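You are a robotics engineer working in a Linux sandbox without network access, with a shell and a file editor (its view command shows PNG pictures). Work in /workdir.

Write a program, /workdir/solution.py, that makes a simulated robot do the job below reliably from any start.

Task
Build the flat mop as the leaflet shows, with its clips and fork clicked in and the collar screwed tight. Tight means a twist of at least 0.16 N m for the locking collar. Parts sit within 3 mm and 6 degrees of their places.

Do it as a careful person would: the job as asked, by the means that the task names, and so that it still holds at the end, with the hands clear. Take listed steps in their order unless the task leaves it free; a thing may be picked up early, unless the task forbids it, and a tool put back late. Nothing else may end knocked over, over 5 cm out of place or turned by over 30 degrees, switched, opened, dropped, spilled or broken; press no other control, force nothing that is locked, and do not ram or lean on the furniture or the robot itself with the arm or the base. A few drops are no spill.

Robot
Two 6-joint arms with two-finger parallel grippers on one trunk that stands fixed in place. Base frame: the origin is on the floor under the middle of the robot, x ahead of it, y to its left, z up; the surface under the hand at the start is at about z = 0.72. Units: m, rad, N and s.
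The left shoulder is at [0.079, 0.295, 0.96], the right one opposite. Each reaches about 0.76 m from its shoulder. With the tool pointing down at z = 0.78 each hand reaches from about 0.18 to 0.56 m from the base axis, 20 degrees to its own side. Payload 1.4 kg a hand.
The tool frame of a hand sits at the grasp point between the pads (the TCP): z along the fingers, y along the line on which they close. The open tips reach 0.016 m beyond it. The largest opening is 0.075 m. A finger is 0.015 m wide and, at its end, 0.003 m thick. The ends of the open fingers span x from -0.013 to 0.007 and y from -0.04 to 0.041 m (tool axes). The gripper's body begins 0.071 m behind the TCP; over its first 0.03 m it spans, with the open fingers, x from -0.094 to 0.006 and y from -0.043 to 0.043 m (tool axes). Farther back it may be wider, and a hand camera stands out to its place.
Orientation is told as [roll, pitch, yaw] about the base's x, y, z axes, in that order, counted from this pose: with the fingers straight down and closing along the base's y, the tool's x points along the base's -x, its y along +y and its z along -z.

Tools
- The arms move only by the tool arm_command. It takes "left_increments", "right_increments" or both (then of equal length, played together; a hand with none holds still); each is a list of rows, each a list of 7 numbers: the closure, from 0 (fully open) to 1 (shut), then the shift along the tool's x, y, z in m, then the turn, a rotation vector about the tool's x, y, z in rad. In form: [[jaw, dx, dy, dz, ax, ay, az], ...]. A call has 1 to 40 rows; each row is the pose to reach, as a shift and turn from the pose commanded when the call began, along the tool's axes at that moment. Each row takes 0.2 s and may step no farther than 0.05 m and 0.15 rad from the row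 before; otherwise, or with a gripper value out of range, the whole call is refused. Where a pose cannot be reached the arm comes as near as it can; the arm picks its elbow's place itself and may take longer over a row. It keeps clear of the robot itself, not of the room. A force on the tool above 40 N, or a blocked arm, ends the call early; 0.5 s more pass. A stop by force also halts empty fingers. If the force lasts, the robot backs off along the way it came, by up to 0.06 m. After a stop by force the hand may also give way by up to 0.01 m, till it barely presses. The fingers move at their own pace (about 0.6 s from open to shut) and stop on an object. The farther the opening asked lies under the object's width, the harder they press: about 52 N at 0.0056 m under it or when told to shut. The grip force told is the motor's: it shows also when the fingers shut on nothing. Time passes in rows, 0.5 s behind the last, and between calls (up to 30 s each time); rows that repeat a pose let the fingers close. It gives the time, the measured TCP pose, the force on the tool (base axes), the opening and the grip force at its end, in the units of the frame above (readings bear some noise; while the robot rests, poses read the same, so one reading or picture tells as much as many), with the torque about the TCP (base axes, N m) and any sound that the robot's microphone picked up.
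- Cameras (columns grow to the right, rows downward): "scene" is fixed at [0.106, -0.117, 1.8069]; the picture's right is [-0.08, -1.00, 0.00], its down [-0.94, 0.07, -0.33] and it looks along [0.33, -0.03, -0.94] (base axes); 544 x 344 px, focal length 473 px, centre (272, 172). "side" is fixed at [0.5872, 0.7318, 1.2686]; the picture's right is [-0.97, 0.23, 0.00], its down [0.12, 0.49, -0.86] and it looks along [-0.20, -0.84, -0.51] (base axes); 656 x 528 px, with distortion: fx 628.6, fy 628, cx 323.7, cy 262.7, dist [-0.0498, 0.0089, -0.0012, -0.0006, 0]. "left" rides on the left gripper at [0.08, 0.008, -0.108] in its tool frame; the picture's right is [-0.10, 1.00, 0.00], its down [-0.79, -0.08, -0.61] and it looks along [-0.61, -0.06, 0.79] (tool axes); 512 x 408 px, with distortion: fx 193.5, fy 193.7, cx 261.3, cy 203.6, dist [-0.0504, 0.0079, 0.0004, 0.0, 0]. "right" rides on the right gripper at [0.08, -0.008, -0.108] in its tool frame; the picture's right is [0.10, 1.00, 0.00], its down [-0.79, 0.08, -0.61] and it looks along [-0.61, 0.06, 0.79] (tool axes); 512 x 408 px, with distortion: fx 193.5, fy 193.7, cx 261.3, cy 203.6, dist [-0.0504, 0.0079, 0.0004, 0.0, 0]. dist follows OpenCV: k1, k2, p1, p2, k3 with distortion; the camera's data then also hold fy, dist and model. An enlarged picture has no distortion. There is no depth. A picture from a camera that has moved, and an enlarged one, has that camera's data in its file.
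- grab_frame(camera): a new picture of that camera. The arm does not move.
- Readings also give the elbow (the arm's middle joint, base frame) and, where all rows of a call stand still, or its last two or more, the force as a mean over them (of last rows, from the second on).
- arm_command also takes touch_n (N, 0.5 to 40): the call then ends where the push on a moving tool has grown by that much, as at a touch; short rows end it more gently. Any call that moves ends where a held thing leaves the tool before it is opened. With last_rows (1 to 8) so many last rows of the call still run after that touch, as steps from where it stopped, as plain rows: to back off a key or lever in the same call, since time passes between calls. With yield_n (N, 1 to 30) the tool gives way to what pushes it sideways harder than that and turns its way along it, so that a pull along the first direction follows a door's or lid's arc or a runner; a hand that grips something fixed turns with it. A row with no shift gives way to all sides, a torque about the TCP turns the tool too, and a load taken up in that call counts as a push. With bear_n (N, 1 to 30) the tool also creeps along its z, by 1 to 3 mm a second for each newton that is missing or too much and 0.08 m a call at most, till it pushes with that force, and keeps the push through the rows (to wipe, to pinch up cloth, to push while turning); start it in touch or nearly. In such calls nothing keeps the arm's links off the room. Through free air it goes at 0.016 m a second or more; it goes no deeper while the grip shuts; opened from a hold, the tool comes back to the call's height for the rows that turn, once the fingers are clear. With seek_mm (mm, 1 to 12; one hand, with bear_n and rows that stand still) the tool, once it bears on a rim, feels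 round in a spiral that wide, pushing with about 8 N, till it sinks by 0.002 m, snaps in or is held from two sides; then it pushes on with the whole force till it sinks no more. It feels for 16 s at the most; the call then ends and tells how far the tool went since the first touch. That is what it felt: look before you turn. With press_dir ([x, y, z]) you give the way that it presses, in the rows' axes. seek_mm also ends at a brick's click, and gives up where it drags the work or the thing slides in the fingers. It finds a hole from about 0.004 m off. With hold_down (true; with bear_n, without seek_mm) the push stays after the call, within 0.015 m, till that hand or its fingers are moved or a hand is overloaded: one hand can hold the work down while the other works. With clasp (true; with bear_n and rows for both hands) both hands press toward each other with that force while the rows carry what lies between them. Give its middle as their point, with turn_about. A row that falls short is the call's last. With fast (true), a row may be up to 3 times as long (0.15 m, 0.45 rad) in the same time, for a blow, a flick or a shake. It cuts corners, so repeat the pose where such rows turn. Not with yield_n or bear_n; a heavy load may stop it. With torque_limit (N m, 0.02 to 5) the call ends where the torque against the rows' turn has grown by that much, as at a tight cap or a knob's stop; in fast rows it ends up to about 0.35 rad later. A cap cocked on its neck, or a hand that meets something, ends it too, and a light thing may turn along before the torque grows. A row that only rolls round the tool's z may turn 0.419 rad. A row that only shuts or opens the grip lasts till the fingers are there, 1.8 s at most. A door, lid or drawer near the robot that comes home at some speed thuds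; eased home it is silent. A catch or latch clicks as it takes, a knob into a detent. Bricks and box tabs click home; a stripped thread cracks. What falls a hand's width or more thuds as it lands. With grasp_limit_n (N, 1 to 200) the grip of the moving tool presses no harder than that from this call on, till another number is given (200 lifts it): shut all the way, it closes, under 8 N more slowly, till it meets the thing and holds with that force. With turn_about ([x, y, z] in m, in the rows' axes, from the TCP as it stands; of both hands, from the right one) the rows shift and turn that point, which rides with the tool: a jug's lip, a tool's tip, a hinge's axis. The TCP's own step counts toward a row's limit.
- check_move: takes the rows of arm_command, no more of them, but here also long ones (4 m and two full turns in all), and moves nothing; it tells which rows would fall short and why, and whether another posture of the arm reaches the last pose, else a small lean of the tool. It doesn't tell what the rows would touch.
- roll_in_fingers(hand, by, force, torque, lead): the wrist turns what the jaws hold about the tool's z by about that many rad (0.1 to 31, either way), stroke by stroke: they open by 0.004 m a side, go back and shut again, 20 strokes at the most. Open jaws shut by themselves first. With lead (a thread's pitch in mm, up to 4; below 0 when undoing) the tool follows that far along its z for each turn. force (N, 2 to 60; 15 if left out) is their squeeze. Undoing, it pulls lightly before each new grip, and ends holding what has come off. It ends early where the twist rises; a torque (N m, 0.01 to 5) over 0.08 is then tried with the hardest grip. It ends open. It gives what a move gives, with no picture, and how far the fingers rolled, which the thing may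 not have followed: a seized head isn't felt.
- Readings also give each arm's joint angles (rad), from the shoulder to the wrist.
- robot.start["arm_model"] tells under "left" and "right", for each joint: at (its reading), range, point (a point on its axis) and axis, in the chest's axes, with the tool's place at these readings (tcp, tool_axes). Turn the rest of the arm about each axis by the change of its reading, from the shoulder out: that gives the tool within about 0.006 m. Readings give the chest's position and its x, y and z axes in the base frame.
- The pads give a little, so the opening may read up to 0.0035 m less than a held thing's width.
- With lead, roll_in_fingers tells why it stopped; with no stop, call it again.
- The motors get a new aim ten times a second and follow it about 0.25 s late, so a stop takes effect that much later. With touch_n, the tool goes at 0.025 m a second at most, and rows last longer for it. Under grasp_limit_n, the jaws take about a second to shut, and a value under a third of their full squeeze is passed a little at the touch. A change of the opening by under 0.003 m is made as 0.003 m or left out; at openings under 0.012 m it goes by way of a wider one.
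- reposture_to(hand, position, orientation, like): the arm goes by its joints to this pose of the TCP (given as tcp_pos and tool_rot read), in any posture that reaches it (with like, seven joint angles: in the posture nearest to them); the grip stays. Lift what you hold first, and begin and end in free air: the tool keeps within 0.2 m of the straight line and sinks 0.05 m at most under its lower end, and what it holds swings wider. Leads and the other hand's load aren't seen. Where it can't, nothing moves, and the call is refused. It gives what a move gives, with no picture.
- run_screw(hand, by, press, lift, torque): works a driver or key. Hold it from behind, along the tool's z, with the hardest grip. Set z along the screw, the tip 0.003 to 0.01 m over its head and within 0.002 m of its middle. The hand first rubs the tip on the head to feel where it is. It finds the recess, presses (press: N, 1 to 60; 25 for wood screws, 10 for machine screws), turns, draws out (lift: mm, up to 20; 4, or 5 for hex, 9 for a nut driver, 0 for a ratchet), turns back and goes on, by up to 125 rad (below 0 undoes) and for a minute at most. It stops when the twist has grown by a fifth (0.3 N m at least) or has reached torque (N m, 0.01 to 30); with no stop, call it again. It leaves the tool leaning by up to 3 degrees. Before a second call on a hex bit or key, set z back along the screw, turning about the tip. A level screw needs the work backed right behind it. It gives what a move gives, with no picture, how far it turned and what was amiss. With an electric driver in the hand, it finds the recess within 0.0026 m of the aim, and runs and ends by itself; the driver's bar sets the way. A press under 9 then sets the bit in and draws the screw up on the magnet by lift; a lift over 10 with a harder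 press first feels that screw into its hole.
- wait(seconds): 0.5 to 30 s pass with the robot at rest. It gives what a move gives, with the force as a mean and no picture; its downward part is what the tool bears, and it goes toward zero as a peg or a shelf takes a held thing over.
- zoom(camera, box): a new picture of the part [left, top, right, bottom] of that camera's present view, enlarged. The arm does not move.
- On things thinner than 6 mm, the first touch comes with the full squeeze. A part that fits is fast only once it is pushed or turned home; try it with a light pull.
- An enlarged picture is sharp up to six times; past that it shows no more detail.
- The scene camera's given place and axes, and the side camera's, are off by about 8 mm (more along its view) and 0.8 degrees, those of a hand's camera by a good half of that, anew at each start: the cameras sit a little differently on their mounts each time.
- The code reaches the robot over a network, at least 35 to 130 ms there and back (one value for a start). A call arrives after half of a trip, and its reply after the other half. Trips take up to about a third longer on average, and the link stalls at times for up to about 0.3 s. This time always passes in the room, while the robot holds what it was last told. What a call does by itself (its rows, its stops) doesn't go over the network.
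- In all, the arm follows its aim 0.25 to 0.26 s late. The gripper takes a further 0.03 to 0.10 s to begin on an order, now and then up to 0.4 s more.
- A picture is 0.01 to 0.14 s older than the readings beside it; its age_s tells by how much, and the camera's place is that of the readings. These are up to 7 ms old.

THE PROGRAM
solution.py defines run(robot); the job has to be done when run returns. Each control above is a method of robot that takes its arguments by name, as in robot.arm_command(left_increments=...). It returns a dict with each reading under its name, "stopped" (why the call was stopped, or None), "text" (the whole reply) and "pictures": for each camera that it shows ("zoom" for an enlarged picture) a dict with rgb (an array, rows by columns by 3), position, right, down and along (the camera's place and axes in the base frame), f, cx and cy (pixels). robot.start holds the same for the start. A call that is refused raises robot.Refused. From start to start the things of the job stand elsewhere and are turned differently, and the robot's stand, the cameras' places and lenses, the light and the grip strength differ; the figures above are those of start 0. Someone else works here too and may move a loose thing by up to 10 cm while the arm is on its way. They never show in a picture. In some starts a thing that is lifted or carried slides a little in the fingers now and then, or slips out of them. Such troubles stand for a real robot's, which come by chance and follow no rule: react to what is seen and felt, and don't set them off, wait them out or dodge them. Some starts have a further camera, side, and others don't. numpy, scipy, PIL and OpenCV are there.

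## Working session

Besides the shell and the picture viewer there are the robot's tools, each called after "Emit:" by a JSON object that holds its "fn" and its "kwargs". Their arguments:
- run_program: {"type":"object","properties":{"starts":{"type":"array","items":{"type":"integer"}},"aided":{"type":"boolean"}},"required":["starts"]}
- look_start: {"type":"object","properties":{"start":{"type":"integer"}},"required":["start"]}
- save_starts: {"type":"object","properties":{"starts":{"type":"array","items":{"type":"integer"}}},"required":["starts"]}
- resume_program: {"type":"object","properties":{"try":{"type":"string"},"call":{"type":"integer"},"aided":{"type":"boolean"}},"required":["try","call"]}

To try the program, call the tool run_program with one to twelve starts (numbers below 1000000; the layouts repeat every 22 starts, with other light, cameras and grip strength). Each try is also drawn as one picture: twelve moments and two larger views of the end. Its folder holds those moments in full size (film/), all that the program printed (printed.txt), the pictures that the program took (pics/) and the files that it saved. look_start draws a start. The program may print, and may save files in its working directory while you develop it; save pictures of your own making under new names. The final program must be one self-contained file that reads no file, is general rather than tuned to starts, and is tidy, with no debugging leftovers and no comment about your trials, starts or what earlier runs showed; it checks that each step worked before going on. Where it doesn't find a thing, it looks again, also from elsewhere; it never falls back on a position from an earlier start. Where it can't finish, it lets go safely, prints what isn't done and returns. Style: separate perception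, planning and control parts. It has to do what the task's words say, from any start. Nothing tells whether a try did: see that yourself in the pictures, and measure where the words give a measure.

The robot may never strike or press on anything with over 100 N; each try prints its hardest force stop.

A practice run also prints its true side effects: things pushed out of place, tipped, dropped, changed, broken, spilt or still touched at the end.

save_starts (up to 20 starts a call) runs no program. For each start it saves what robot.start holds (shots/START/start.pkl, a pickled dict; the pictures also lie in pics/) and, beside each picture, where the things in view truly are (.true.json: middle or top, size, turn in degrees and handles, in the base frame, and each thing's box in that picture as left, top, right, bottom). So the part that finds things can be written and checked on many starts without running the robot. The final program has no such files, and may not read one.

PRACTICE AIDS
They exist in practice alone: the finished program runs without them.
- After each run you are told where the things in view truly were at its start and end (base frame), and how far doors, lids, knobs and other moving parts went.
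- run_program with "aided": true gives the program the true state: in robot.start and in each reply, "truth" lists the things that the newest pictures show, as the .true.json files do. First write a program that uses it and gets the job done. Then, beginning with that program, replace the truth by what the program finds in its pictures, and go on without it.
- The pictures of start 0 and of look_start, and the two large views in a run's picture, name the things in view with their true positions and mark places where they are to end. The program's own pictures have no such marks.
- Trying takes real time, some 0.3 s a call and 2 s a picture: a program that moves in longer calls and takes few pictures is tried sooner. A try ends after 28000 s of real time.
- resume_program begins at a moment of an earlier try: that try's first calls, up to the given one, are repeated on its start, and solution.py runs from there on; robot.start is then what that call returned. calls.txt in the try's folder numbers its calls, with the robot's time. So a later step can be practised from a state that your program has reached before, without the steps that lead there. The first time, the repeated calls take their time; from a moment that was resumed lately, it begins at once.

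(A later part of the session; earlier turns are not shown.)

Emit:
{"fn": "run_program", "kwargs": {"starts": [175,156,157,158,160,161,162,163,164,165,166,167]}}

```text
start 175: the program ran to its end; ended at 1450 s after 873 calls; force stops 0; side effects: none; picture: runs/086_start175/film.png
truly, at the start (base frame, m): mop plate middle [0.355, -0.146, 0.729], turned -2.0 degrees; handle socket middle [0.501, -0.444, 0.759], turned 24.0 degrees; pivot pin middle [0.614, -0.129, 0.728], turned -179.0 degrees; handle tube middle [0.467, -0.291, 0.834], turned -107.0 degrees; cloth clip middle [0.472, -0.015, 0.73], turned -23.0 degrees; cloth clip middle [0.544, 0.009, 0.73], turned -151.0 degrees; cloth clip middle [0.506, 0.063, 0.73], turned -21.0 degrees; cloth clip middle [0.591, -0.182, 0.73], turned -13.0 degrees; swivel fork middle [0.459, 0.188, 0.736], turned 116.0 degrees; locking collar middle [0.48, -0.378, 0.733], turned 41.0 degrees; handle stand middle [0.467, -0.291, 0.745], turned -107.0 degrees; brown card box lid flap middle [0.533, 0.275, 0.721], turned to 0.0 degrees (shut 90.0, open 0.0); brown card box right lid wing middle [0.432, 0.371, 0.721], turned to 0.0 degrees (shut 90.0, open 0.0); brown card box lid middle [0.533, 0.374, 0.721], turned to 0.0 degrees (shut 90.0, open 0.0); brown card box right back ear middle [0.422, 0.478, 0.721], turned to 0.0 degrees (shut 90.0, open 0.0)
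truly, at the end (base frame, m): mop plate middle [0.349, -0.144, 0.729], turned -2.0 degrees; handle socket middle [0.349, -0.144, 0.783], turned -5.0 degrees; pivot pin middle [0.36, -0.144, 0.762], turned -2.0 degrees; handle tube middle [0.349, -0.144, 0.888], turned -105.0 degrees; cloth clip middle [0.445, -0.125, 0.739], turned 37.0 degrees; cloth clip middle [0.255, -0.117, 0.739], turned 97.0 degrees; cloth clip middle [0.443, -0.171, 0.739], turned -58.0 degrees; cloth clip middle [0.253, -0.163, 0.739], turned -116.0 degrees; swivel fork middle [0.349, -0.144, 0.751], turned -2.0 degrees; locking collar middle [0.349, -0.144, 0.817], turned 151.0 degrees; brown card box right lid wing middle [0.432, 0.371, 0.721], turned to 0.0 degrees (shut 90.0, open 0.0); handle stand middle [0.466, -0.292, 0.745], turned -107.0 degrees; brown card box right back ear middle [0.422, 0.478, 0.721], turned to 0.0 degrees (shut 90.0, open 0.0); brown card box right side middle [0.422, 0.587, 0.721], turned to 0.0 degrees (shut 90.0, open 0.0); brown card box lid middle [0.533, 0.374, 0.721], turned to 0.0 degrees (shut 90.0, open 0.0); brown card box lid flap middle [0.533, 0.275, 0.721], turned to 0.0 degrees (shut 90.0, open 0.0)
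truly, parts that move: brown card box lid flap turns from 90 (shut) to 0 (open) degrees: 0 at the start, 0 to 0 on the way, 0 at the end; brown card box right lid wing turns from 90 (shut) to 0 (open) degrees: 0 at the start, 0 to 0 on the way, 0 at the end; brown card box lid turns from 90 (shut) to 0 (open) degrees: 0 at the start, 0 to 0 on the way, 0 at the end; brown card box right back ear turns from 90 (shut) to 0 (open) degrees: 0 at the start, 0 to 0 on the way, 0 at the end; brown card box right side turns from 90 (shut) to 0 (open) degrees: 0 at the start, 0 to 0 on the way, 0 at the end; brown card box left lid wing turns from 90 (shut) to 0 (open) degrees: 0 at the start, 0 to 0 on the way, 0 at the end; brown card box back wall turns from 90 (shut) to 0 (open) degrees: -0 at the start, -0 to -0 on the way, -0 at the end
The clip has clicked in.
The clip has clicked in.
The clip has clicked in.
The clip has clicked in.
The fork has clicked in.
The socket is on.
The pin is on.
The tube is on.
The collar is on.
The collar has taken a twist of 0.22 N m.
Done.

start 156: the program ran to its end; ended at 1523 s after 940 calls; force stops 0; side effects: none; picture: runs/086_start156/film.png
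truly, at the start (base frame, m): mop plate middle [0.344, -0.077, 0.729], turned 164.0 degrees; handle socket middle [0.305, -0.205, 0.759], turned -100.0 degrees; pivot pin middle [0.41, 0.112, 0.728], turned -94.0 degrees; handle tube middle [0.563, -0.331, 0.834], turned -55.0 degrees; cloth clip middle [0.443, 0.187, 0.73], turned 107.0 degrees; cloth clip middle [0.54, -0.062, 0.73], turned -99.0 degrees; cloth clip middle [0.506, 0.059, 0.73], turned -36.0 degrees; cloth clip middle [0.643, 0.147, 0.73], turned -79.0 degrees; swivel fork middle [0.727, 0.165, 0.736], turned 65.0 degrees; locking collar middle [0.342, -0.33, 0.733], turned -22.0 degrees; brown card box right lid wing middle [0.432, 0.421, 0.721], turned to 0.0 degrees (shut 90.0, open 0.0); brown card box lid flap middle [0.533, 0.325, 0.721], turned to 0.0 degrees (shut 90.0, open 0.0); handle stand middle [0.563, -0.331, 0.745], turned -55.0 degrees; brown card box lid middle [0.533, 0.424, 0.721], turned to 0.0 degrees (shut 90.0, open 0.0)
truly, at the end (base frame, m): mop plate middle [0.34, -0.077, 0.729], turned 164.0 degrees; handle socket middle [0.34, -0.077, 0.783], turned -19.0 degrees; pivot pin middle [0.35, -0.08, 0.762], turned -16.0 degrees; handle tube middle [0.339, -0.077, 0.888], turned -26.0 degrees; cloth clip middle [0.242, -0.072, 0.739], turned -4.0 degrees; cloth clip middle [0.424, -0.126, 0.739], turned 103.0 degrees; cloth clip middle [0.255, -0.028, 0.739], turned -76.0 degrees; cloth clip middle [0.437, -0.082, 0.739], turned -84.0 degrees; swivel fork middle [0.34, -0.077, 0.751], turned -16.0 degrees; locking collar middle [0.34, -0.077, 0.817], turned 85.0 degrees; brown card box right lid wing middle [0.432, 0.421, 0.721], turned to 0.0 degrees (shut 90.0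, open 0.0); brown card box right back ear middle [0.422, 0.528, 0.721], turned to 0.0 degrees (shut 90.0, open 0.0); brown card box lid flap middle [0.533, 0.325, 0.721], turned to 0.0 degrees (shut 90.0, open 0.0); brown card box lid middle [0.533, 0.424, 0.721], turned to 0.0 degrees (shut 90.0, open 0.0); handle stand middle [0.562, -0.331, 0.745], turned -55.0 degrees; brown card box right side middle [0.422, 0.637, 0.721], turned to 0.0 degrees (shut 90.0, open 0.0)
truly, parts that move: brown card box right lid wing turns from 90 (shut) to 0 (open) degrees: 0 at the start, 0 to 0 on the way, 0 at the end; brown card box lid flap turns from 90 (shut) to 0 (open) degrees: 0 at the start, 0 to 0 on the way, 0 at the end; brown card box lid turns from 90 (shut) to 0 (open) degrees: 0 at the start, 0 to 0 on the way, 0 at the end; brown card box right back ear turns from 90 (shut) to 0 (open) degrees: 0 at the start, 0 to 0 on the way, 0 at the end; brown card box left lid wing turns from 90 (shut) to 0 (open) degrees: 0 at the start, 0 to 0 on the way, 0 at the end; brown card box back wall turns from 90 (shut) to 0 (open) degrees: -0 at the start, -0 to -0 on the way, -0 at the end; brown card box left back ear turns from 90 (shut) to 0 (open) degrees: 0 at the start, 0 to 0 on the way, 0 at the end; brown card box right side turns from 90 (shut) to 0 (open) degrees: 0 at the start, 0 to 0 on the way, 0 at the end
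The clip has clicked in.
The clip has clicked in.
The clip has clicked in.
The clip has clicked in.
The fork has clicked in.
The socket is on.
The pin is on.
The tube is on.
The collar is on.
The collar has taken a twist of 0.23 N m.
Done.

start 157: the program ran to its end; ended at 1437 s after 896 calls; force stops 0; side effects: none; picture: runs/086_start157/film.png
truly, at the start (base frame, m): mop plate middle [0.403, -0.062, 0.729], turned 23.0 degrees; handle socket middle [0.653, -0.113, 0.759], turned -150.0 degrees; pivot pin middle [0.33, -0.218, 0.728], turned 58.0 degrees; handle tube middle [0.451, -0.297, 0.834], turned -61.0 degrees; cloth clip middle [0.364, 0.097, 0.73], turned 165.0 degrees; cloth clip middle [0.349, 0.241, 0.73], turned -179.0 degrees; cloth clip middle [0.501, 0.12, 0.73], turned 24.0 degrees; cloth clip middle [0.586, 0.044, 0.73], turned -141.0 degrees; swivel fork middle [0.517, 0.207, 0.736], turned -153.0 degrees; locking collar middle [0.637, -0.04, 0.733], turned -137.0 degrees; handle stand middle [0.451, -0.297, 0.745], turned -61.0 degrees
truly, at the end (base frame, m): mop plate middle [0.403, -0.063, 0.729], turned 23.0 degrees; handle socket middle [0.403, -0.063, 0.783], turned -160.0 degrees; pivot pin middle [0.414, -0.059, 0.762], turned 23.0 degrees; handle tube middle [0.403, -0.063, 0.888], turned -47.0 degrees; cloth clip middle [0.5, -0.048, 0.739], turned 144.0 degrees; cloth clip middle [0.482, -0.005, 0.739], turned 49.0 degrees; cloth clip middle [0.324, -0.121, 0.739], turned 148.0 degrees; cloth clip middle [0.307, -0.078, 0.739], turned 172.0 degrees; swivel fork middle [0.403, -0.063, 0.751], turned -157.0 degrees; locking collar middle [0.403, -0.063, 0.817], turned 134.0 degrees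; handle stand middle [0.45, -0.296, 0.745], turned -61.0 degrees; brown card box right lid wing middle [0.432, 0.471, 0.721], turned to 0.0 degrees (shut 90.0, open 0.0); brown card box right back ear middle [0.422, 0.578, 0.721], turned to 0.0 degrees (shut 90.0, open 0.0); brown card box lid flap middle [0.533, 0.375, 0.721], turned to 0.0 degrees (shut 90.0, open 0.0); brown card box lid middle [0.533, 0.474, 0.721], turned to 0.0 degrees (shut 90.0, open 0.0)
truly, parts that move: brown card box right lid wing turns from 90 (shut) to 0 (open) degrees: 0 at the start, 0 to 0 on the way, 0 at the end; brown card box right back ear turns from 90 (shut) to 0 (open) degrees: 0 at the start, 0 to 0 on the way, 0 at the end; brown card box lid flap turns from 90 (shut) to 0 (open) degrees: 0 at the start, 0 to 0 on the way, 0 at the end; brown card box lid turns from 90 (shut) to 0 (open) degrees: 0 at the start, 0 to 0 on the way, 0 at the end; brown card box left lid wing turns from 90 (shut) to 0 (open) degrees: 0 at the start, 0 to 0 on the way, 0 at the end; brown card box back wall turns from 90 (shut) to 0 (open) degrees: -0 at the start, -0 to -0 on the way, -0 at the end
The clip has clicked in.
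The clip has clicked in.
The clip has clicked in.
The clip has clicked in.
The fork has clicked in.
The socket is on.
The pin is on.
The tube is on.
The collar is on.
The collar has taken a twist of 0.22 N m.
Done.

start 158: the program ran to its end; ended at 1387 s after 868 calls; force stops 0; side effects: none; picture: runs/086_start158/film.png
truly, at the start (base frame, m): mop plate middle [0.327, -0.039, 0.729], turned 84.0 degrees; handle socket middle [0.417, -0.226, 0.759], turned -175.0 degrees; pivot pin middle [0.534, -0.099, 0.728], turned -76.0 degrees; handle tube middle [0.57, -0.392, 0.834], turned -75.0 degrees; cloth clip middle [0.567, -0.214, 0.73], turned -41.0 degrees; cloth clip middle [0.364, 0.199, 0.73], turned 118.0 degrees; cloth clip middle [0.68, 0.001, 0.73], turned -25.0 degrees; cloth clip middle [0.599, -0.056, 0.73], turned 176.0 degrees; swivel fork middle [0.487, -0.194, 0.736], turned 62.0 degrees; locking collar middle [0.575, -0.298, 0.733], turned -55.0 degrees; handle stand middle [0.57, -0.392, 0.745], turned -75.0 degrees; brown card box lid flap middle [0.533, 0.275, 0.721], turned to 0.0 degrees (shut 90.0, open 0.0); brown card box right lid wing middle [0.432, 0.371, 0.721], turned to 0.0 degrees (shut 90.0, open 0.0)
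truly, at the end (base frame, m): mop plate middle [0.326, -0.04, 0.729], turned 83.0 degrees; handle socket middle [0.326, -0.04, 0.783], turned 80.0 degrees; pivot pin middle [0.327, -0.03, 0.762], turned 83.0 degrees; handle tube middle [0.325, -0.04, 0.888], turned 111.0 degrees; cloth clip middle [0.314, 0.057, 0.739], turned -150.0 degrees; cloth clip middle [0.337, -0.137, 0.739], turned 124.0 degrees; cloth clip middle [0.292, -0.132, 0.739], turned 72.0 degrees; cloth clip middle [0.36, 0.051, 0.739], turned -128.0 degrees; swivel fork middle [0.326, -0.04, 0.751], turned 83.0 degrees; locking collar middle [0.326, -0.04, 0.817], turned 117.0 degrees; brown card box right lid wing middle [0.432, 0.371, 0.721], turned to 0.0 degrees (shut 90.0, open 0.0); brown card box right back ear middle [0.422, 0.478, 0.721], turned to 0.0 degrees (shut 90.0, open 0.0); brown card box right side middle [0.422, 0.587, 0.721], turned to -0.0 degrees (shut 90.0, open 0.0); brown card box lid middle [0.533, 0.374, 0.721], turned to 0.0 degrees (shut 90.0, open 0.0); brown card box lid flap middle [0.533, 0.275, 0.721], turned to -0.0 degrees (shut 90.0, open 0.0); handle stand middle [0.57, -0.392, 0.745], turned -75.0 degrees
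truly, parts that move: brown card box lid flap turns from 90 (shut) to 0 (open) degrees: 0 at the start, 0 to 0 on the way, -0 at the end; brown card box right lid wing turns from 90 (shut) to 0 (open) degrees: 0 at the start, 0 to 0 on the way, 0 at the end; brown card box right back ear turns from 90 (shut) to 0 (open) degrees: 0 at the start, 0 to 0 on the way, 0 at the end; brown card box lid turns from 90 (shut) to 0 (open) degrees: 0 at the start, 0 to 0 on the way, 0 at the end; brown card box right side turns from 90 (shut) to 0 (open) degrees: 0 at the start, 0 to 0 on the way, -0 at the end; brown card box back wall turns from 90 (shut) to 0 (open) degrees: -0 at the start, -0 to -0 on the way, -0 at the end; brown card box left lid wing turns from 90 (shut) to 0 (open) degrees: 0 at the start, 0 to 0 on the way, 0 at the end
The clip has clicked in.
The clip has clicked in.
The clip has clicked in.
The clip has clicked in.
The fork has clicked in.
The socket is on.
The pin is on.
The tube is on.
The collar is on.
The collar has taken a twist of 0.22 N m.
Done.

start 160: the program ran to its end; ended at 1487 s after 892 calls; force stops 0; side effects: none; picture: runs/086_start160/film.png
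truly, at the start (base frame, m): mop plate middle [0.381, -0.115, 0.729], turned 94.0 degrees; handle socket middle [0.628, -0.184, 0.759], turned 112.0 degrees; pivot pin middle [0.631, -0.264, 0.728], turned 134.0 degrees; handle tube middle [0.573, -0.366, 0.834], turned -100.0 degrees; cloth clip middle [0.566, 0.207, 0.73], turned 59.0 degrees; cloth clip middle [0.406, 0.22, 0.73], turned -93.0 degrees; cloth clip middle [0.542, 0.095, 0.73], turned 176.0 degrees; cloth clip middle [0.479, -0.163, 0.73], turned -109.0 degrees; swivel fork middle [0.373, 0.114, 0.736], turned 57.0 degrees; locking collar middle [0.404, -0.406, 0.733], turned 50.0 degrees; brown card box lid flap middle [0.533, 0.275, 0.721], turned to 0.0 degrees (shut 90.0, open 0.0); brown card box right lid wing middle [0.432, 0.371, 0.721], turned to 0.0 degrees (shut 90.0, open 0.0); brown card box lid middle [0.533, 0.374, 0.721], turned to 0.0 degrees (shut 90.0, open 0.0); brown card box right back ear middle [0.422, 0.478, 0.721], turned to 0.0 degrees (shut 90.0, open 0.0); brown card box left lid wing middle [0.634, 0.371, 0.721], turned to 0.0 degrees (shut 90.0, open 0.0); handle stand middle [0.573, -0.366, 0.745], turned -100.0 degrees
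truly, at the end (base frame, m): mop plate middle [0.38, -0.114, 0.729], turned 93.0 degrees; handle socket middle [0.38, -0.114, 0.783], turned 90.0 degrees; pivot pin middle [0.381, -0.125, 0.762], turned -87.0 degrees; handle tube middle [0.38, -0.114, 0.888], turned 82.0 degrees; cloth clip middle [0.362, -0.21, 0.739], turned 34.0 degrees; cloth clip middle [0.352, -0.02, 0.739], turned -94.0 degrees; cloth clip middle [0.398, -0.018, 0.739], turned 172.0 degrees; cloth clip middle [0.408, -0.207, 0.739], turned 113.0 degrees; swivel fork middle [0.38, -0.114, 0.751], turned 93.0 degrees; locking collar middle [0.38, -0.114, 0.817], turned 16.0 degrees; brown card box right lid wing middle [0.432, 0.371, 0.721], turned to 0.0 degrees (shut 90.0, open 0.0); brown card box right back ear middle [0.422, 0.478, 0.721], turned to 0.0 degrees (shut 90.0, open 0.0); brown card box right side middle [0.422, 0.587, 0.721], turned to 0.0 degrees (shut 90.0, open 0.0); brown card box lid middle [0.533, 0.374, 0.721], turned to 0.0 degrees (shut 90.0, open 0.0); brown card box lid flap middle [0.533, 0.275, 0.721], turned to 0.0 degrees (shut 90.0, open 0.0); handle stand middle [0.572, -0.366, 0.745], turned -100.0 degrees
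truly, parts that move: brown card box lid flap turns from 90 (shut) to 0 (open) degrees: 0 at the start, 0 to 0 on the way, 0 at the end; brown card box right lid wing turns from 90 (shut) to 0 (open) degrees: 0 at the start, 0 to 0 on the way, 0 at the end; brown card box lid turns from 90 (shut) to 0 (open) degrees: 0 at the start, 0 to 0 on the way, 0 at the end; brown card box right back ear turns from 90 (shut) to 0 (open) degrees: 0 at the start, 0 to 0 on the way, 0 at the end; brown card box left lid wing turns from 90 (shut) to 0 (open) degrees: 0 at the start, 0 to 0 on the way, 0 at the end; brown card box right side turns from 90 (shut) to 0 (open) degrees: 0 at the start, 0 to 0 on the way, 0 at the end; brown card box back wall turns from 90 (shut) to 0 (open) degrees: -0 at the start, -0 to -0 on the way, -0 at the end; brown card box left back ear turns from 90 (shut) to 0 (open) degrees: 0 at the start, 0 to 0 on the way, 0 at the end
The clip has clicked in.
The clip has clicked in.
The clip has clicked in.
The clip has clicked in.
The fork has clicked in.
The socket is on.
The pin is on.
The tube is on.
The collar is on.
The collar has taken a twist of 0.22 N m.
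Done.

start 161: the program ran to its end; ended at 1475 s after 930 calls; force stops 0; side effects: none; picture: runs/086_start161/film.png
truly, at the start (base frame, m): mop plate middle [0.409, -0.045, 0.729], turned 0.0 degrees; handle socket middle [0.421, -0.249, 0.759], turned -46.0 degrees; pivot pin middle [0.436, -0.326, 0.728], turned 151.0 degrees; handle tube middle [0.575, -0.222, 0.834], turned -80.0 degrees; cloth clip middle [0.392, 0.312, 0.73], turned 156.0 degrees; cloth clip middle [0.629, 0.0, 0.73], turned 110.0 degrees; cloth clip middle [0.495, 0.203, 0.73], turned -143.0 degrees; cloth clip middle [0.546, 0.108, 0.73], turned 71.0 degrees; swivel fork middle [0.356, 0.185, 0.736], turned 109.0 degrees; locking collar middle [0.477, -0.187, 0.733], turned 83.0 degrees; handle stand middle [0.575, -0.222, 0.745], turned -80.0 degrees; brown card box lid flap middle [0.583, 0.425, 0.721], turned to 0.0 degrees (shut 90.0, open 0.0); brown card box right lid wing middle [0.482, 0.521, 0.721], turned to 0.0 degrees (shut 90.0, open 0.0); brown card box lid middle [0.583, 0.524, 0.721], turned to 0.0 degrees (shut 90.0, open 0.0)
truly, at the end (base frame, m): mop plate middle [0.404, -0.046, 0.729], turned -1.0 degrees; handle socket middle [0.405, -0.046, 0.783], turned 177.0 degrees; pivot pin middle [0.415, -0.046, 0.762], turned 0.0 degrees; handle tube middle [0.405, -0.046, 0.888], turned -48.0 degrees; cloth clip middle [0.309, -0.067, 0.739], turned -157.0 degrees; cloth clip middle [0.499, -0.07, 0.739], turned 157.0 degrees; cloth clip middle [0.5, -0.024, 0.739], turned -24.0 degrees; cloth clip middle [0.31, -0.021, 0.739], turned -161.0 degrees; swivel fork middle [0.404, -0.046, 0.751], turned 0.0 degrees; locking collar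 middle [0.405, -0.046, 0.817], turned -42.0 degrees; brown card box right lid wing middle [0.482, 0.521, 0.721], turned to 0.0 degrees (shut 90.0, open 0.0)
truly, parts that move: brown card box lid flap turns from 90 (shut) to 0 (open) degrees: 0 at the start, 0 to 0 on the way, 0 at the end; brown card box right lid wing turns from 90 (shut) to 0 (open) degrees: 0 at the start, 0 to 0 on the way, 0 at the end; brown card box lid turns from 90 (shut) to 0 (open) degrees: 0 at the start, 0 to 0 on the way, 0 at the end; brown card box left lid wing turns from 90 (shut) to 0 (open) degrees: 0 at the start, 0 to 0 on the way, 0 at the end; brown card box right back ear turns from 90 (shut) to 0 (open) degrees: 0 at the start, 0 to 0 on the way, 0 at the end; brown card box back wall turns from 90 (shut) to 0 (open) degrees: -0 at the start, -0 to -0 on the way, -0 at the end
The clip has clicked in.
The clip has clicked in.
The clip has clicked in.
The clip has clicked in.
The fork has clicked in.
The socket is on.
Trouble: the fingers missed the pin.
The socket is on.
The pin is on.
The tube is on.
Trouble: the collar has slid too far in the fingers.
The collar is on.
The collar has taken a twist of 0.23 N m.
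Done.

start 162: the program ran to its end; ended at 1709 s after 1006 calls; force stops 0; side effects: none; picture: runs/086_start162/film.png
truly, at the start (base frame, m): mop plate middle [0.458, -0.11, 0.729], turned -90.0 degrees; handle socket middle [0.581, 0.0, 0.759], turned -130.0 degrees; pivot pin middle [0.658, -0.214, 0.728], turned -69.0 degrees; handle tube middle [0.444, -0.36, 0.834], turned -91.0 degrees; cloth clip middle [0.45, 0.165, 0.73], turned -40.0 degrees; cloth clip middle [0.363, 0.098, 0.73], turned 134.0 degrees; cloth clip middle [0.436, 0.078, 0.73], turned 141.0 degrees; cloth clip middle [0.36, -0.254, 0.73], turned 141.0 degrees; swivel fork middle [0.651, 0.039, 0.736], turned -74.0 degrees; locking collar middle [0.574, -0.237, 0.733], turned 83.0 degrees; handle stand middle [0.444, -0.36, 0.745], turned -91.0 degrees; brown card box lid flap middle [0.533, 0.275, 0.721], turned to 0.0 degrees (shut 90.0, open 0.0); brown card box right lid wing middle [0.432, 0.371, 0.721], turned to 0.0 degrees (shut 90.0, open 0.0); brown card box lid middle [0.533, 0.374, 0.721], turned to 0.0 degrees (shut 90.0, open 0.0)
truly, at the end (base frame, m): mop plate middle [0.457, -0.11, 0.729], turned -89.0 degrees; handle socket middle [0.457, -0.11, 0.783], turned -91.0 degrees; pivot pin middle [0.458, -0.121, 0.762], turned -88.0 degrees; handle tube middle [0.457, -0.11, 0.888], turned -23.0 degrees; cloth clip middle [0.479, -0.015, 0.739], turned 105.0 degrees; cloth clip middle [0.436, -0.205, 0.739], turned -94.0 degrees; cloth clip middle [0.482, -0.205, 0.739], turned -168.0 degrees; cloth clip middle [0.433, -0.015, 0.739], turned 83.0 degrees; swivel fork middle [0.457, -0.11, 0.751], turned 92.0 degrees; locking collar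 middle [0.457, -0.11, 0.817], turned -111.0 degrees; handle stand middle [0.443, -0.36, 0.745], turned -91.0 degrees; brown card box right lid wing middle [0.432, 0.371, 0.721], turned to 0.0 degrees (shut 90.0, open 0.0); brown card box right back ear middle [0.422, 0.478, 0.721], turned to 0.0 degrees (shut 90.0, open 0.0); brown card box right side middle [0.422, 0.587, 0.721], turned to 0.0 degrees (shut 90.0, open 0.0); brown card box lid middle [0.533, 0.374, 0.721], turned to 0.0 degrees (shut 90.0, open 0.0); brown card box lid flap middle [0.533, 0.275, 0.721], turned to 0.0 degrees (shut 90.0, open 0.0)
truly, parts that move: brown card box lid flap turns from 90 (shut) to 0 (open) degrees: 0 at the start, 0 to 0 on the way, 0 at the end; brown card box right lid wing turns from 90 (shut) to 0 (open) degrees: 0 at the start, 0 to 0 on the way, 0 at the end; brown card box lid turns from 90 (shut) to 0 (open) degrees: 0 at the start, 0 to 0 on the way, 0 at the end; brown card box right back ear turns from 90 (shut) to 0 (open) degrees: 0 at the start, 0 to 0 on the way, 0 at the end; brown card box right side turns from 90 (shut) to 0 (open) degrees: 0 at the start, 0 to 0 on the way, 0 at the end; brown card box left lid wing turns from 90 (shut) to 0 (open) degrees: 0 at the start, 0 to 0 on the way, 0 at the end; brown card box back wall turns from 90 (shut) to 0 (open) degrees: -0 at the start, -0 to -0 on the way, -0 at the end; brown card box left back ear turns from 90 (shut) to 0 (open) degrees: 0 at the start, 0 to 0 on the way, 0 at the end
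The clip has clicked in.
Trouble: the fingers missed the clip.
The clip has clicked in.
The clip has clicked in.
The clip has clicked in.
The fork has clicked in.
The socket is on.
The pin is on.
The tube is on.
The collar is on.
The collar has taken a twist of 0.23 N m.
Done.

start 163: the program ran to its end; ended at 1484 s after 914 calls; force stops 0; side effects: none; picture: runs/086_start163/film.png
truly, at the start (base frame, m): mop plate middle [0.349, -0.416, 0.729], turned -74.0 degrees; handle socket middle [0.531, -0.322, 0.759], turned -126.0 degrees; pivot pin middle [0.479, -0.39, 0.728], turned -84.0 degrees; handle tube middle [0.537, -0.509, 0.834], turned -92.0 degrees; cloth clip middle [0.366, -0.18, 0.73], turned 17.0 degrees; cloth clip middle [0.54, -0.169, 0.73], turned 156.0 degrees; cloth clip middle [0.621, -0.262, 0.73], turned 28.0 degrees; cloth clip middle [0.349, -0.102, 0.73], turned 5.0 degrees; swivel fork middle [0.559, 0.054, 0.736], turned -9.0 degrees; locking collar middle [0.588, -0.41, 0.733], turned 11.0 degrees; brown card box lid flap middle [0.533, 0.175, 0.721], turned to 0.0 degrees (shut 90.0, open 0.0); brown card box right lid wing middle [0.432, 0.271, 0.721], turned to 0.0 degrees (shut 90.0, open 0.0); handle stand middle [0.537, -0.509, 0.745], turned -92.0 degrees; brown card box lid middle [0.533, 0.274, 0.721], turned to 0.0 degrees (shut 90.0, open 0.0)
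truly, at the end (base frame, m): mop plate middle [0.325, -0.418, 0.729], turned -79.0 degrees; handle socket middle [0.325, -0.418, 0.783], turned -81.0 degrees; pivot pin middle [0.327, -0.429, 0.762], turned -79.0 degrees; handle tube middle [0.325, -0.418, 0.888], turned 121.0 degrees; cloth clip middle [0.321, -0.516, 0.739], turned -101.0 degrees; cloth clip middle [0.329, -0.32, 0.739], turned 156.0 degrees; cloth clip middle [0.284, -0.329, 0.739], turned -39.0 degrees; cloth clip middle [0.366, -0.507, 0.739], turned -66.0 degrees; swivel fork middle [0.325, -0.418, 0.751], turned 101.0 degrees; locking collar middle [0.325, -0.418, 0.817], turned -149.0 degrees; brown card box right back ear middle [0.422, 0.378, 0.721], turned to 0.0 degrees (shut 90.0, open 0.0); brown card box right lid wing middle [0.432, 0.271, 0.721], turned to 0.0 degrees (shut 90.0, open 0.0); brown card box right side middle [0.422, 0.487, 0.721], turned to 0.0 degrees (shut 90.0, open 0.0); brown card box back wall middle [0.533, 0.378, 0.721], turned to -0.0 degrees (shut 90.0, open 0.0); brown card box lid middle [0.533, 0.274, 0.721], turned to 0.0 degrees (shut 90.0, open 0.0); handle stand middle [0.537, -0.508, 0.745], turned -92.0 degrees
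truly, parts that move: brown card box lid flap turns from 90 (shut) to 0 (open) degrees: 0 at the start, 0 to 0 on the way, 0 at the end; brown card box right lid wing turns from 90 (shut) to 0 (open) degrees: 0 at the start, 0 to 0 on the way, 0 at the end; brown card box lid turns from 90 (shut) to 0 (open) degrees: 0 at the start, 0 to 0 on the way, 0 at the end; brown card box right back ear turns from 90 (shut) to 0 (open) degrees: 0 at the start, 0 to 0 on the way, 0 at the end; brown card box right side turns from 90 (shut) to 0 (open) degrees: 0 at the start, 0 to 0 on the way, 0 at the end; brown card box back wall turns from 90 (shut) to 0 (open) degrees: -0 at the start, -0 to -0 on the way, -0 at the end; brown card box right front ear turns from 90 (shut) to 0 (open) degrees: -0 at the start, -0 to -0 on the way, -0 at the end; brown card box left lid wing turns from 90 (shut) to 0 (open) degrees: 0 at the start, 0 to 0 on the way, 0 at the end
The clip has clicked in.
The clip has clicked in.
The clip has clicked in.
The clip has clicked in.
The fork has clicked in.
The socket is on.
The pin is on.
The tube is on.
The collar is on.
The collar has taken a twist of 0.23 N m.
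Done.

start 164: the program ran to its end; ended at 1476 s after 908 calls; force stops 0; side effects: none; picture: runs/086_start164/film.png
truly, at the start (base frame, m): mop plate middle [0.434, -0.162, 0.729], turned 30.0 degrees; handle socket middle [0.457, -0.32, 0.759], turned 105.0 degrees; pivot pin middle [0.716, -0.194, 0.728], turned 158.0 degrees; handle tube middle [0.549, -0.399, 0.834], turned -110.0 degrees; cloth clip middle [0.499, 0.085, 0.73], turned -88.0 degrees; cloth clip middle [0.441, 0.045, 0.73], turned -83.0 degrees; cloth clip middle [0.621, -0.092, 0.73], turned 168.0 degrees; cloth clip middle [0.72, 0.083, 0.73], turned 35.0 degrees; swivel fork middle [0.356, 0.121, 0.736], turned 83.0 degrees; locking collar middle [0.31, -0.406, 0.733], turned 99.0 degrees; brown card box right back ear middle [0.422, 0.478, 0.721], turned to 0.0 degrees (shut 90.0, open 0.0); brown card box right side middle [0.422, 0.587, 0.721], turned to 0.0 degrees (shut 90.0, open 0.0); brown card box right lid wing middle [0.432, 0.371, 0.721], turned to 0.0 degrees (shut 90.0, open 0.0); brown card box back wall middle [0.533, 0.478, 0.721], turned to -0.0 degrees (shut 90.0, open 0.0); brown card box middle [0.533, 0.586, 0.721], turned 180.0 degrees; brown card box lid middle [0.533, 0.374, 0.721], turned to 0.0 degrees (shut 90.0, open 0.0)
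truly, at the end (base frame, m): mop plate middle [0.423, -0.165, 0.729], turned 29.0 degrees; handle socket middle [0.423, -0.165, 0.783], turned 25.0 degrees; pivot pin middle [0.433, -0.16, 0.762], turned 28.0 degrees; handle tube middle [0.423, -0.165, 0.888], turned 133.0 degrees; cloth clip middle [0.329, -0.192, 0.739], turned -130.0 degrees; cloth clip middle [0.352, -0.232, 0.739], turned 83.0 degrees; cloth clip middle [0.495, -0.099, 0.739], turned 158.0 degrees; cloth clip middle [0.517, -0.139, 0.739], turned 46.0 degrees; swivel fork middle [0.423, -0.165, 0.751], turned 28.0 degrees; locking collar middle [0.423, -0.165, 0.817], turned 23.0 degrees; brown card box right lid wing middle [0.432, 0.371, 0.721], turned to 0.0 degrees (shut 90.0, open 0.0); brown card box right back ear middle [0.422, 0.478, 0.721], turned to 0.0 degrees (shut 90.0, open 0.0); handle stand middle [0.549, -0.399, 0.745], turned -110.0 degrees; brown card box right side middle [0.422, 0.587, 0.721], turned to 0.0 degrees (shut 90.0, open 0.0); brown card box lid middle [0.533, 0.374, 0.721], turned to 0.0 degrees (shut 90.0, open 0.0); brown card box lid flap middle [0.533, 0.275, 0.721], turned to 0.0 degrees (shut 90.0, open 0.0)
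truly, parts that move: brown card box right back ear turns from 90 (shut) to 0 (open) degrees: 0 at the start, 0 to 0 on the way, 0 at the end; brown card box right side turns from 90 (shut) to 0 (open) degrees: 0 at the start, 0 to 0 on the way, 0 at the end; brown card box right lid wing turns from 90 (shut) to 0 (open) degrees: 0 at the start, 0 to 0 on the way, 0 at the end; brown card box back wall turns from 90 (shut) to 0 (open) degrees: -0 at the start, -0 to -0 on the way, -0 at the end; brown card box lid turns from 90 (shut) to 0 (open) degrees: 0 at the start, 0 to 0 on the way, 0 at the end; brown card box lid flap turns from 90 (shut) to 0 (open) degrees: 0 at the start, 0 to 0 on the way, 0 at the end; brown card box left lid wing turns from 90 (shut) to 0 (open) degrees: 0 at the start, 0 to 0 on the way, 0 at the end; brown card box left back ear turns from 90 (shut) to 0 (open) degrees: 0 at the start, 0 to 0 on the way, 0 at the end
The clip has clicked in.
The clip has clicked in.
The clip has clicked in.
Trouble: no hand can take the clip.
Trouble: no hand can take the clip.
Trouble: no hand can take the clip.
The clip has clicked in.
The fork has clicked in.
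The socket is on.
The pin is on.
The tube is on.
The collar is on.
The collar has taken a twist of 0.22 N m.
Done.

start 165: the program ran to its end; ended at 1445 s after 920 calls; force stops 0; side effects: none; picture: runs/086_start165/film.png
truly, at the start (base frame, m): mop plate middle [0.487, -0.126, 0.729], turned 3.0 degrees; handle socket middle [0.414, -0.275, 0.759], turned 55.0 degrees; pivot pin middle [0.487, -0.262, 0.728], turned 123.0 degrees; handle tube middle [0.532, -0.391, 0.834], turned -70.0 degrees; cloth clip middle [0.533, -0.023, 0.73], turned -131.0 degrees; cloth clip middle [0.455, 0.165, 0.73], turned -172.0 degrees; cloth clip middle [0.455, -0.004, 0.73], turned -124.0 degrees; cloth clip middle [0.71, 0.095, 0.73], turned 50.0 degrees; swivel fork middle [0.63, 0.086, 0.736], turned 49.0 degrees; locking collar middle [0.295, -0.412, 0.733], turned 42.0 degrees; brown card box right back ear middle [0.422, 0.478, 0.721], turned to 0.0 degrees (shut 90.0, open 0.0); brown card box right lid wing middle [0.432, 0.371, 0.721], turned to 0.0 degrees (shut 90.0, open 0.0); brown card box right side middle [0.422, 0.587, 0.721], turned to 0.0 degrees (shut 90.0, open 0.0); brown card box back wall middle [0.533, 0.478, 0.721], turned to -0.0 degrees (shut 90.0, open 0.0); brown card box lid middle [0.533, 0.374, 0.721], turned to 0.0 degrees (shut 90.0, open 0.0); brown card box lid flap middle [0.533, 0.275, 0.721], turned to 0.0 degrees (shut 90.0, open 0.0)
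truly, at the end (base frame, m): mop plate middle [0.498, -0.127, 0.729], turned 2.0 degrees; handle socket middle [0.497, -0.128, 0.783], turned 0.0 degrees; pivot pin middle [0.486, -0.128, 0.762], turned -177.0 degrees; handle tube middle [0.497, -0.127, 0.888], turned 111.0 degrees; cloth clip middle [0.403, -0.154, 0.739], turned 13.0 degrees; cloth clip middle [0.593, -0.147, 0.739], turned -96.0 degrees; cloth clip middle [0.402, -0.108, 0.739], turned -68.0 degrees; cloth clip middle [0.592, -0.101, 0.739], turned -97.0 degrees; swivel fork middle [0.498, -0.127, 0.751], turned -177.0 degrees; locking collar middle [0.497, -0.128, 0.817], turned -158.0 degrees; brown card box right lid wing middle [0.432, 0.371, 0.721], turned to 0.0 degrees (shut 90.0, open 0.0); brown card box right back ear middle [0.422, 0.478, 0.721], turned to 0.0 degrees (shut 90.0, open 0.0); handle stand middle [0.532, -0.391, 0.745], turned -70.0 degrees; brown card box right side middle [0.422, 0.587, 0.721], turned to 0.0 degrees (shut 90.0, open 0.0); brown card box lid middle [0.533, 0.374, 0.721], turned to 0.0 degrees (shut 90.0, open 0.0); brown card box lid flap middle [0.533, 0.275, 0.721], turned to 0.0 degrees (shut 90.0, open 0.0)
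truly, parts that move: brown card box right back ear turns from 90 (shut) to 0 (open) degrees: 0 at the start, 0 to 0 on the way, 0 at the end; brown card box right lid wing turns from 90 (shut) to 0 (open) degrees: 0 at the start, 0 to 0 on the way, 0 at the end; brown card box right side turns from 90 (shut) to 0 (open) degrees: 0 at the start, 0 to 0 on the way, 0 at the end; brown card box back wall turns from 90 (shut) to 0 (open) degrees: -0 at the start, -0 to -0 on the way, -0 at the end; brown card box lid turns from 90 (shut) to 0 (open) degrees: 0 at the start, 0 to 0 on the way, 0 at the end; brown card box lid flap turns from 90 (shut) to 0 (open) degrees: 0 at the start, 0 to 0 on the way, 0 at the end; brown card box left lid wing turns from 90 (shut) to 0 (open) degrees: 0 at the start, 0 to 0 on the way, 0 at the end; brown card box left back ear turns from 90 (shut) to 0 (open) degrees: 0 at the start, 0 to 0 on the way, 0 at the end
The clip has clicked in.
The clip has clicked in.
The clip has clicked in.
The clip has clicked in.
The fork has clicked in.
The socket is on.
The pin is on.
The tube is on.
The collar is on.
The collar has taken a twist of 0.22 N m.
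Done.

start 166: the program ran to its end; ended at 1497 s after 902 calls; force stops 0; side effects: none; picture: runs/086_start166/film.png
truly, at the start (base frame, m): mop plate middle [0.373, 0.054, 0.729], turned 75.0 degrees; handle socket middle [0.576, -0.122, 0.759], turned -88.0 degrees; pivot pin middle [0.543, -0.319, 0.728], turned -37.0 degrees; handle tube middle [0.602, -0.199, 0.834], turned -77.0 degrees; cloth clip middle [0.539, 0.019, 0.73], turned 41.0 degrees; cloth clip middle [0.524, 0.306, 0.73], turned 4.0 degrees; cloth clip middle [0.733, 0.169, 0.73], turned -70.0 degrees; cloth clip middle [0.471, 0.306, 0.73], turned 158.0 degrees; swivel fork middle [0.313, 0.282, 0.736], turned -175.0 degrees; locking collar middle [0.37, -0.148, 0.733], turned 111.0 degrees; brown card box right lid wing middle [0.482, 0.521, 0.721], turned to 0.0 degrees (shut 90.0, open 0.0); brown card box right back ear middle [0.472, 0.628, 0.721], turned to 0.0 degrees (shut 90.0, open 0.0); brown card box lid middle [0.583, 0.524, 0.721], turned to 0.0 degrees (shut 90.0, open 0.0); brown card box lid flap middle [0.583, 0.425, 0.721], turned to 0.0 degrees (shut 90.0, open 0.0); brown card box right side middle [0.472, 0.737, 0.721], turned to 0.0 degrees (shut 90.0, open 0.0)
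truly, at the end (base frame, m): mop plate middle [0.375, 0.054, 0.729], turned 75.0 degrees; handle socket middle [0.375, 0.054, 0.783], turned -108.0 degrees; pivot pin middle [0.372, 0.043, 0.762], turned -105.0 degrees; handle tube middle [0.375, 0.054, 0.888], turned -32.0 degrees; cloth clip middle [0.421, 0.14, 0.739], turned 53.0 degrees; cloth clip middle [0.377, 0.152, 0.739], turned -53.0 degrees; cloth clip middle [0.373, -0.043, 0.739], turned -100.0 degrees; cloth clip middle [0.329, -0.032, 0.739], turned 178.0 degrees; swivel fork middle [0.375, 0.054, 0.751], turned -105.0 degrees; locking collar middle [0.375, 0.054, 0.817], turned 124.0 degrees; brown card box right lid wing middle [0.482, 0.521, 0.721], turned to 0.0 degrees (shut 90.0, open 0.0)
truly, parts that move: brown card box right lid wing turns from 90 (shut) to 0 (open) degrees: 0 at the start, 0 to 0 on the way, 0 at the end; brown card box right back ear turns from 90 (shut) to 0 (open) degrees: 0 at the start, 0 to 0 on the way, 0 at the end; brown card box lid turns from 90 (shut) to 0 (open) degrees: 0 at the start, 0 to 0 on the way, 0 at the end; brown card box lid flap turns from 90 (shut) to 0 (open) degrees: 0 at the start, 0 to 0 on the way, 0 at the end; brown card box right side turns from 90 (shut) to 0 (open) degrees: 0 at the start, 0 to 0 on the way, 0 at the end; brown card box left lid wing turns from 90 (shut) to 0 (open) degrees: 0 at the start, 0 to 0 on the way, 0 at the end; brown card box back wall turns from 90 (shut) to 0 (open) degrees: -0 at the start, -0 to -0 on the way, -0 at the end
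The clip has clicked in.
The clip has clicked in.
The clip has clicked in.
The clip has clicked in.
Trouble: the fork is not where it was.
The fork has clicked in.
The socket is on.
The pin is on.
The tube is on.
The collar is on.
The collar has taken a twist of 0.21 N m.
Done.

start 167: the program ran to its end; ended at 1383 s after 861 calls; force stops 0; side effects: none; picture: runs/086_start167/film.png
truly, at the start (base frame, m): mop plate middle [0.402, -0.19, 0.729], turned -93.0 degrees; handle socket middle [0.576, -0.238, 0.759], turned 36.0 degrees; pivot pin middle [0.584, -0.079, 0.728], turned 1.0 degrees; handle tube middle [0.488, -0.466, 0.834], turned -112.0 degrees; cloth clip middle [0.488, 0.098, 0.73], turned -113.0 degrees; cloth clip middle [0.498, 0.015, 0.73], turned 145.0 degrees; cloth clip middle [0.465, 0.154, 0.73], turned -157.0 degrees; cloth clip middle [0.411, -0.009, 0.73], turned 130.0 degrees; swivel fork middle [0.291, 0.109, 0.736], turned -96.0 degrees; locking collar middle [0.46, -0.382, 0.733], turned -95.0 degrees; brown card box right lid wing middle [0.432, 0.321, 0.721], turned to 0.0 degrees (shut 90.0, open 0.0); brown card box lid flap middle [0.533, 0.225, 0.721], turned to 0.0 degrees (shut 90.0, open 0.0); handle stand middle [0.488, -0.466, 0.745], turned -112.0 degrees; brown card box lid middle [0.533, 0.324, 0.721], turned to 0.0 degrees (shut 90.0, open 0.0); brown card box right back ear middle [0.422, 0.428, 0.721], turned to 0.0 degrees (shut 90.0, open 0.0)
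truly, at the end (base frame, m): mop plate middle [0.396, -0.19, 0.729], turned -94.0 degrees; handle socket middle [0.396, -0.19, 0.783], turned 83.0 degrees; pivot pin middle [0.395, -0.201, 0.762], turned -94.0 degrees; handle tube middle [0.396, -0.19, 0.888], turned 145.0 degrees; cloth clip middle [0.425, -0.097, 0.739], turned -115.0 degrees; cloth clip middle [0.366, -0.283, 0.739], turned -116.0 degrees; cloth clip middle [0.412, -0.287, 0.739], turned -46.0 degrees; cloth clip middle [0.38, -0.094, 0.739], turned 85.0 degrees; swivel fork middle [0.396, -0.19, 0.751], turned 86.0 degrees; locking collar middle [0.396, -0.19, 0.817], turned -164.0 degrees; brown card box right back ear middle [0.422, 0.428, 0.721], turned to 0.0 degrees (shut 90.0, open 0.0); brown card box right lid wing middle [0.432, 0.321, 0.721], turned to 0.0 degrees (shut 90.0, open 0.0); brown card box right side middle [0.422, 0.537, 0.721], turned to 0.0 degrees (shut 90.0, open 0.0); handle stand middle [0.49, -0.467, 0.745], turned -112.0 degrees; brown card box lid middle [0.533, 0.324, 0.721], turned to 0.0 degrees (shut 90.0, open 0.0); brown card box back wall middle [0.533, 0.428, 0.721], turned to -0.0 degrees (shut 90.0, open 0.0)
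truly, parts that move: brown card box right lid wing turns from 90 (shut) to 0 (open) degrees: 0 at the start, 0 to 0 on the way, 0 at the end; brown card box lid flap turns from 90 (shut) to 0 (open) degrees: 0 at the start, 0 to 0 on the way, 0 at the end; brown card box lid turns from 90 (shut) to 0 (open) degrees: 0 at the start, 0 to 0 on the way, 0 at the end; brown card box right back ear turns from 90 (shut) to 0 (open) degrees: 0 at the start, 0 to 0 on the way, 0 at the end; brown card box right side turns from 90 (shut) to 0 (open) degrees: 0 at the start, 0 to 0 on the way, 0 at the end; brown card box back wall turns from 90 (shut) to 0 (open) degrees: -0 at the start, -0 to -0 on the way, -0 at the end; brown card box left lid wing turns from 90 (shut) to 0 (open) degrees: 0 at the start, 0 to 0 on the way, 0 at the end
The clip has clicked in.
The clip has clicked in.
The clip has clicked in.
The clip has clicked in.
Trouble: the fingers missed the fork.
The fork has clicked in.
The socket is on.
The pin is on.
The tube is on.
The collar is on.
The collar has taken a twist of 0.23 N m.
Done.
```

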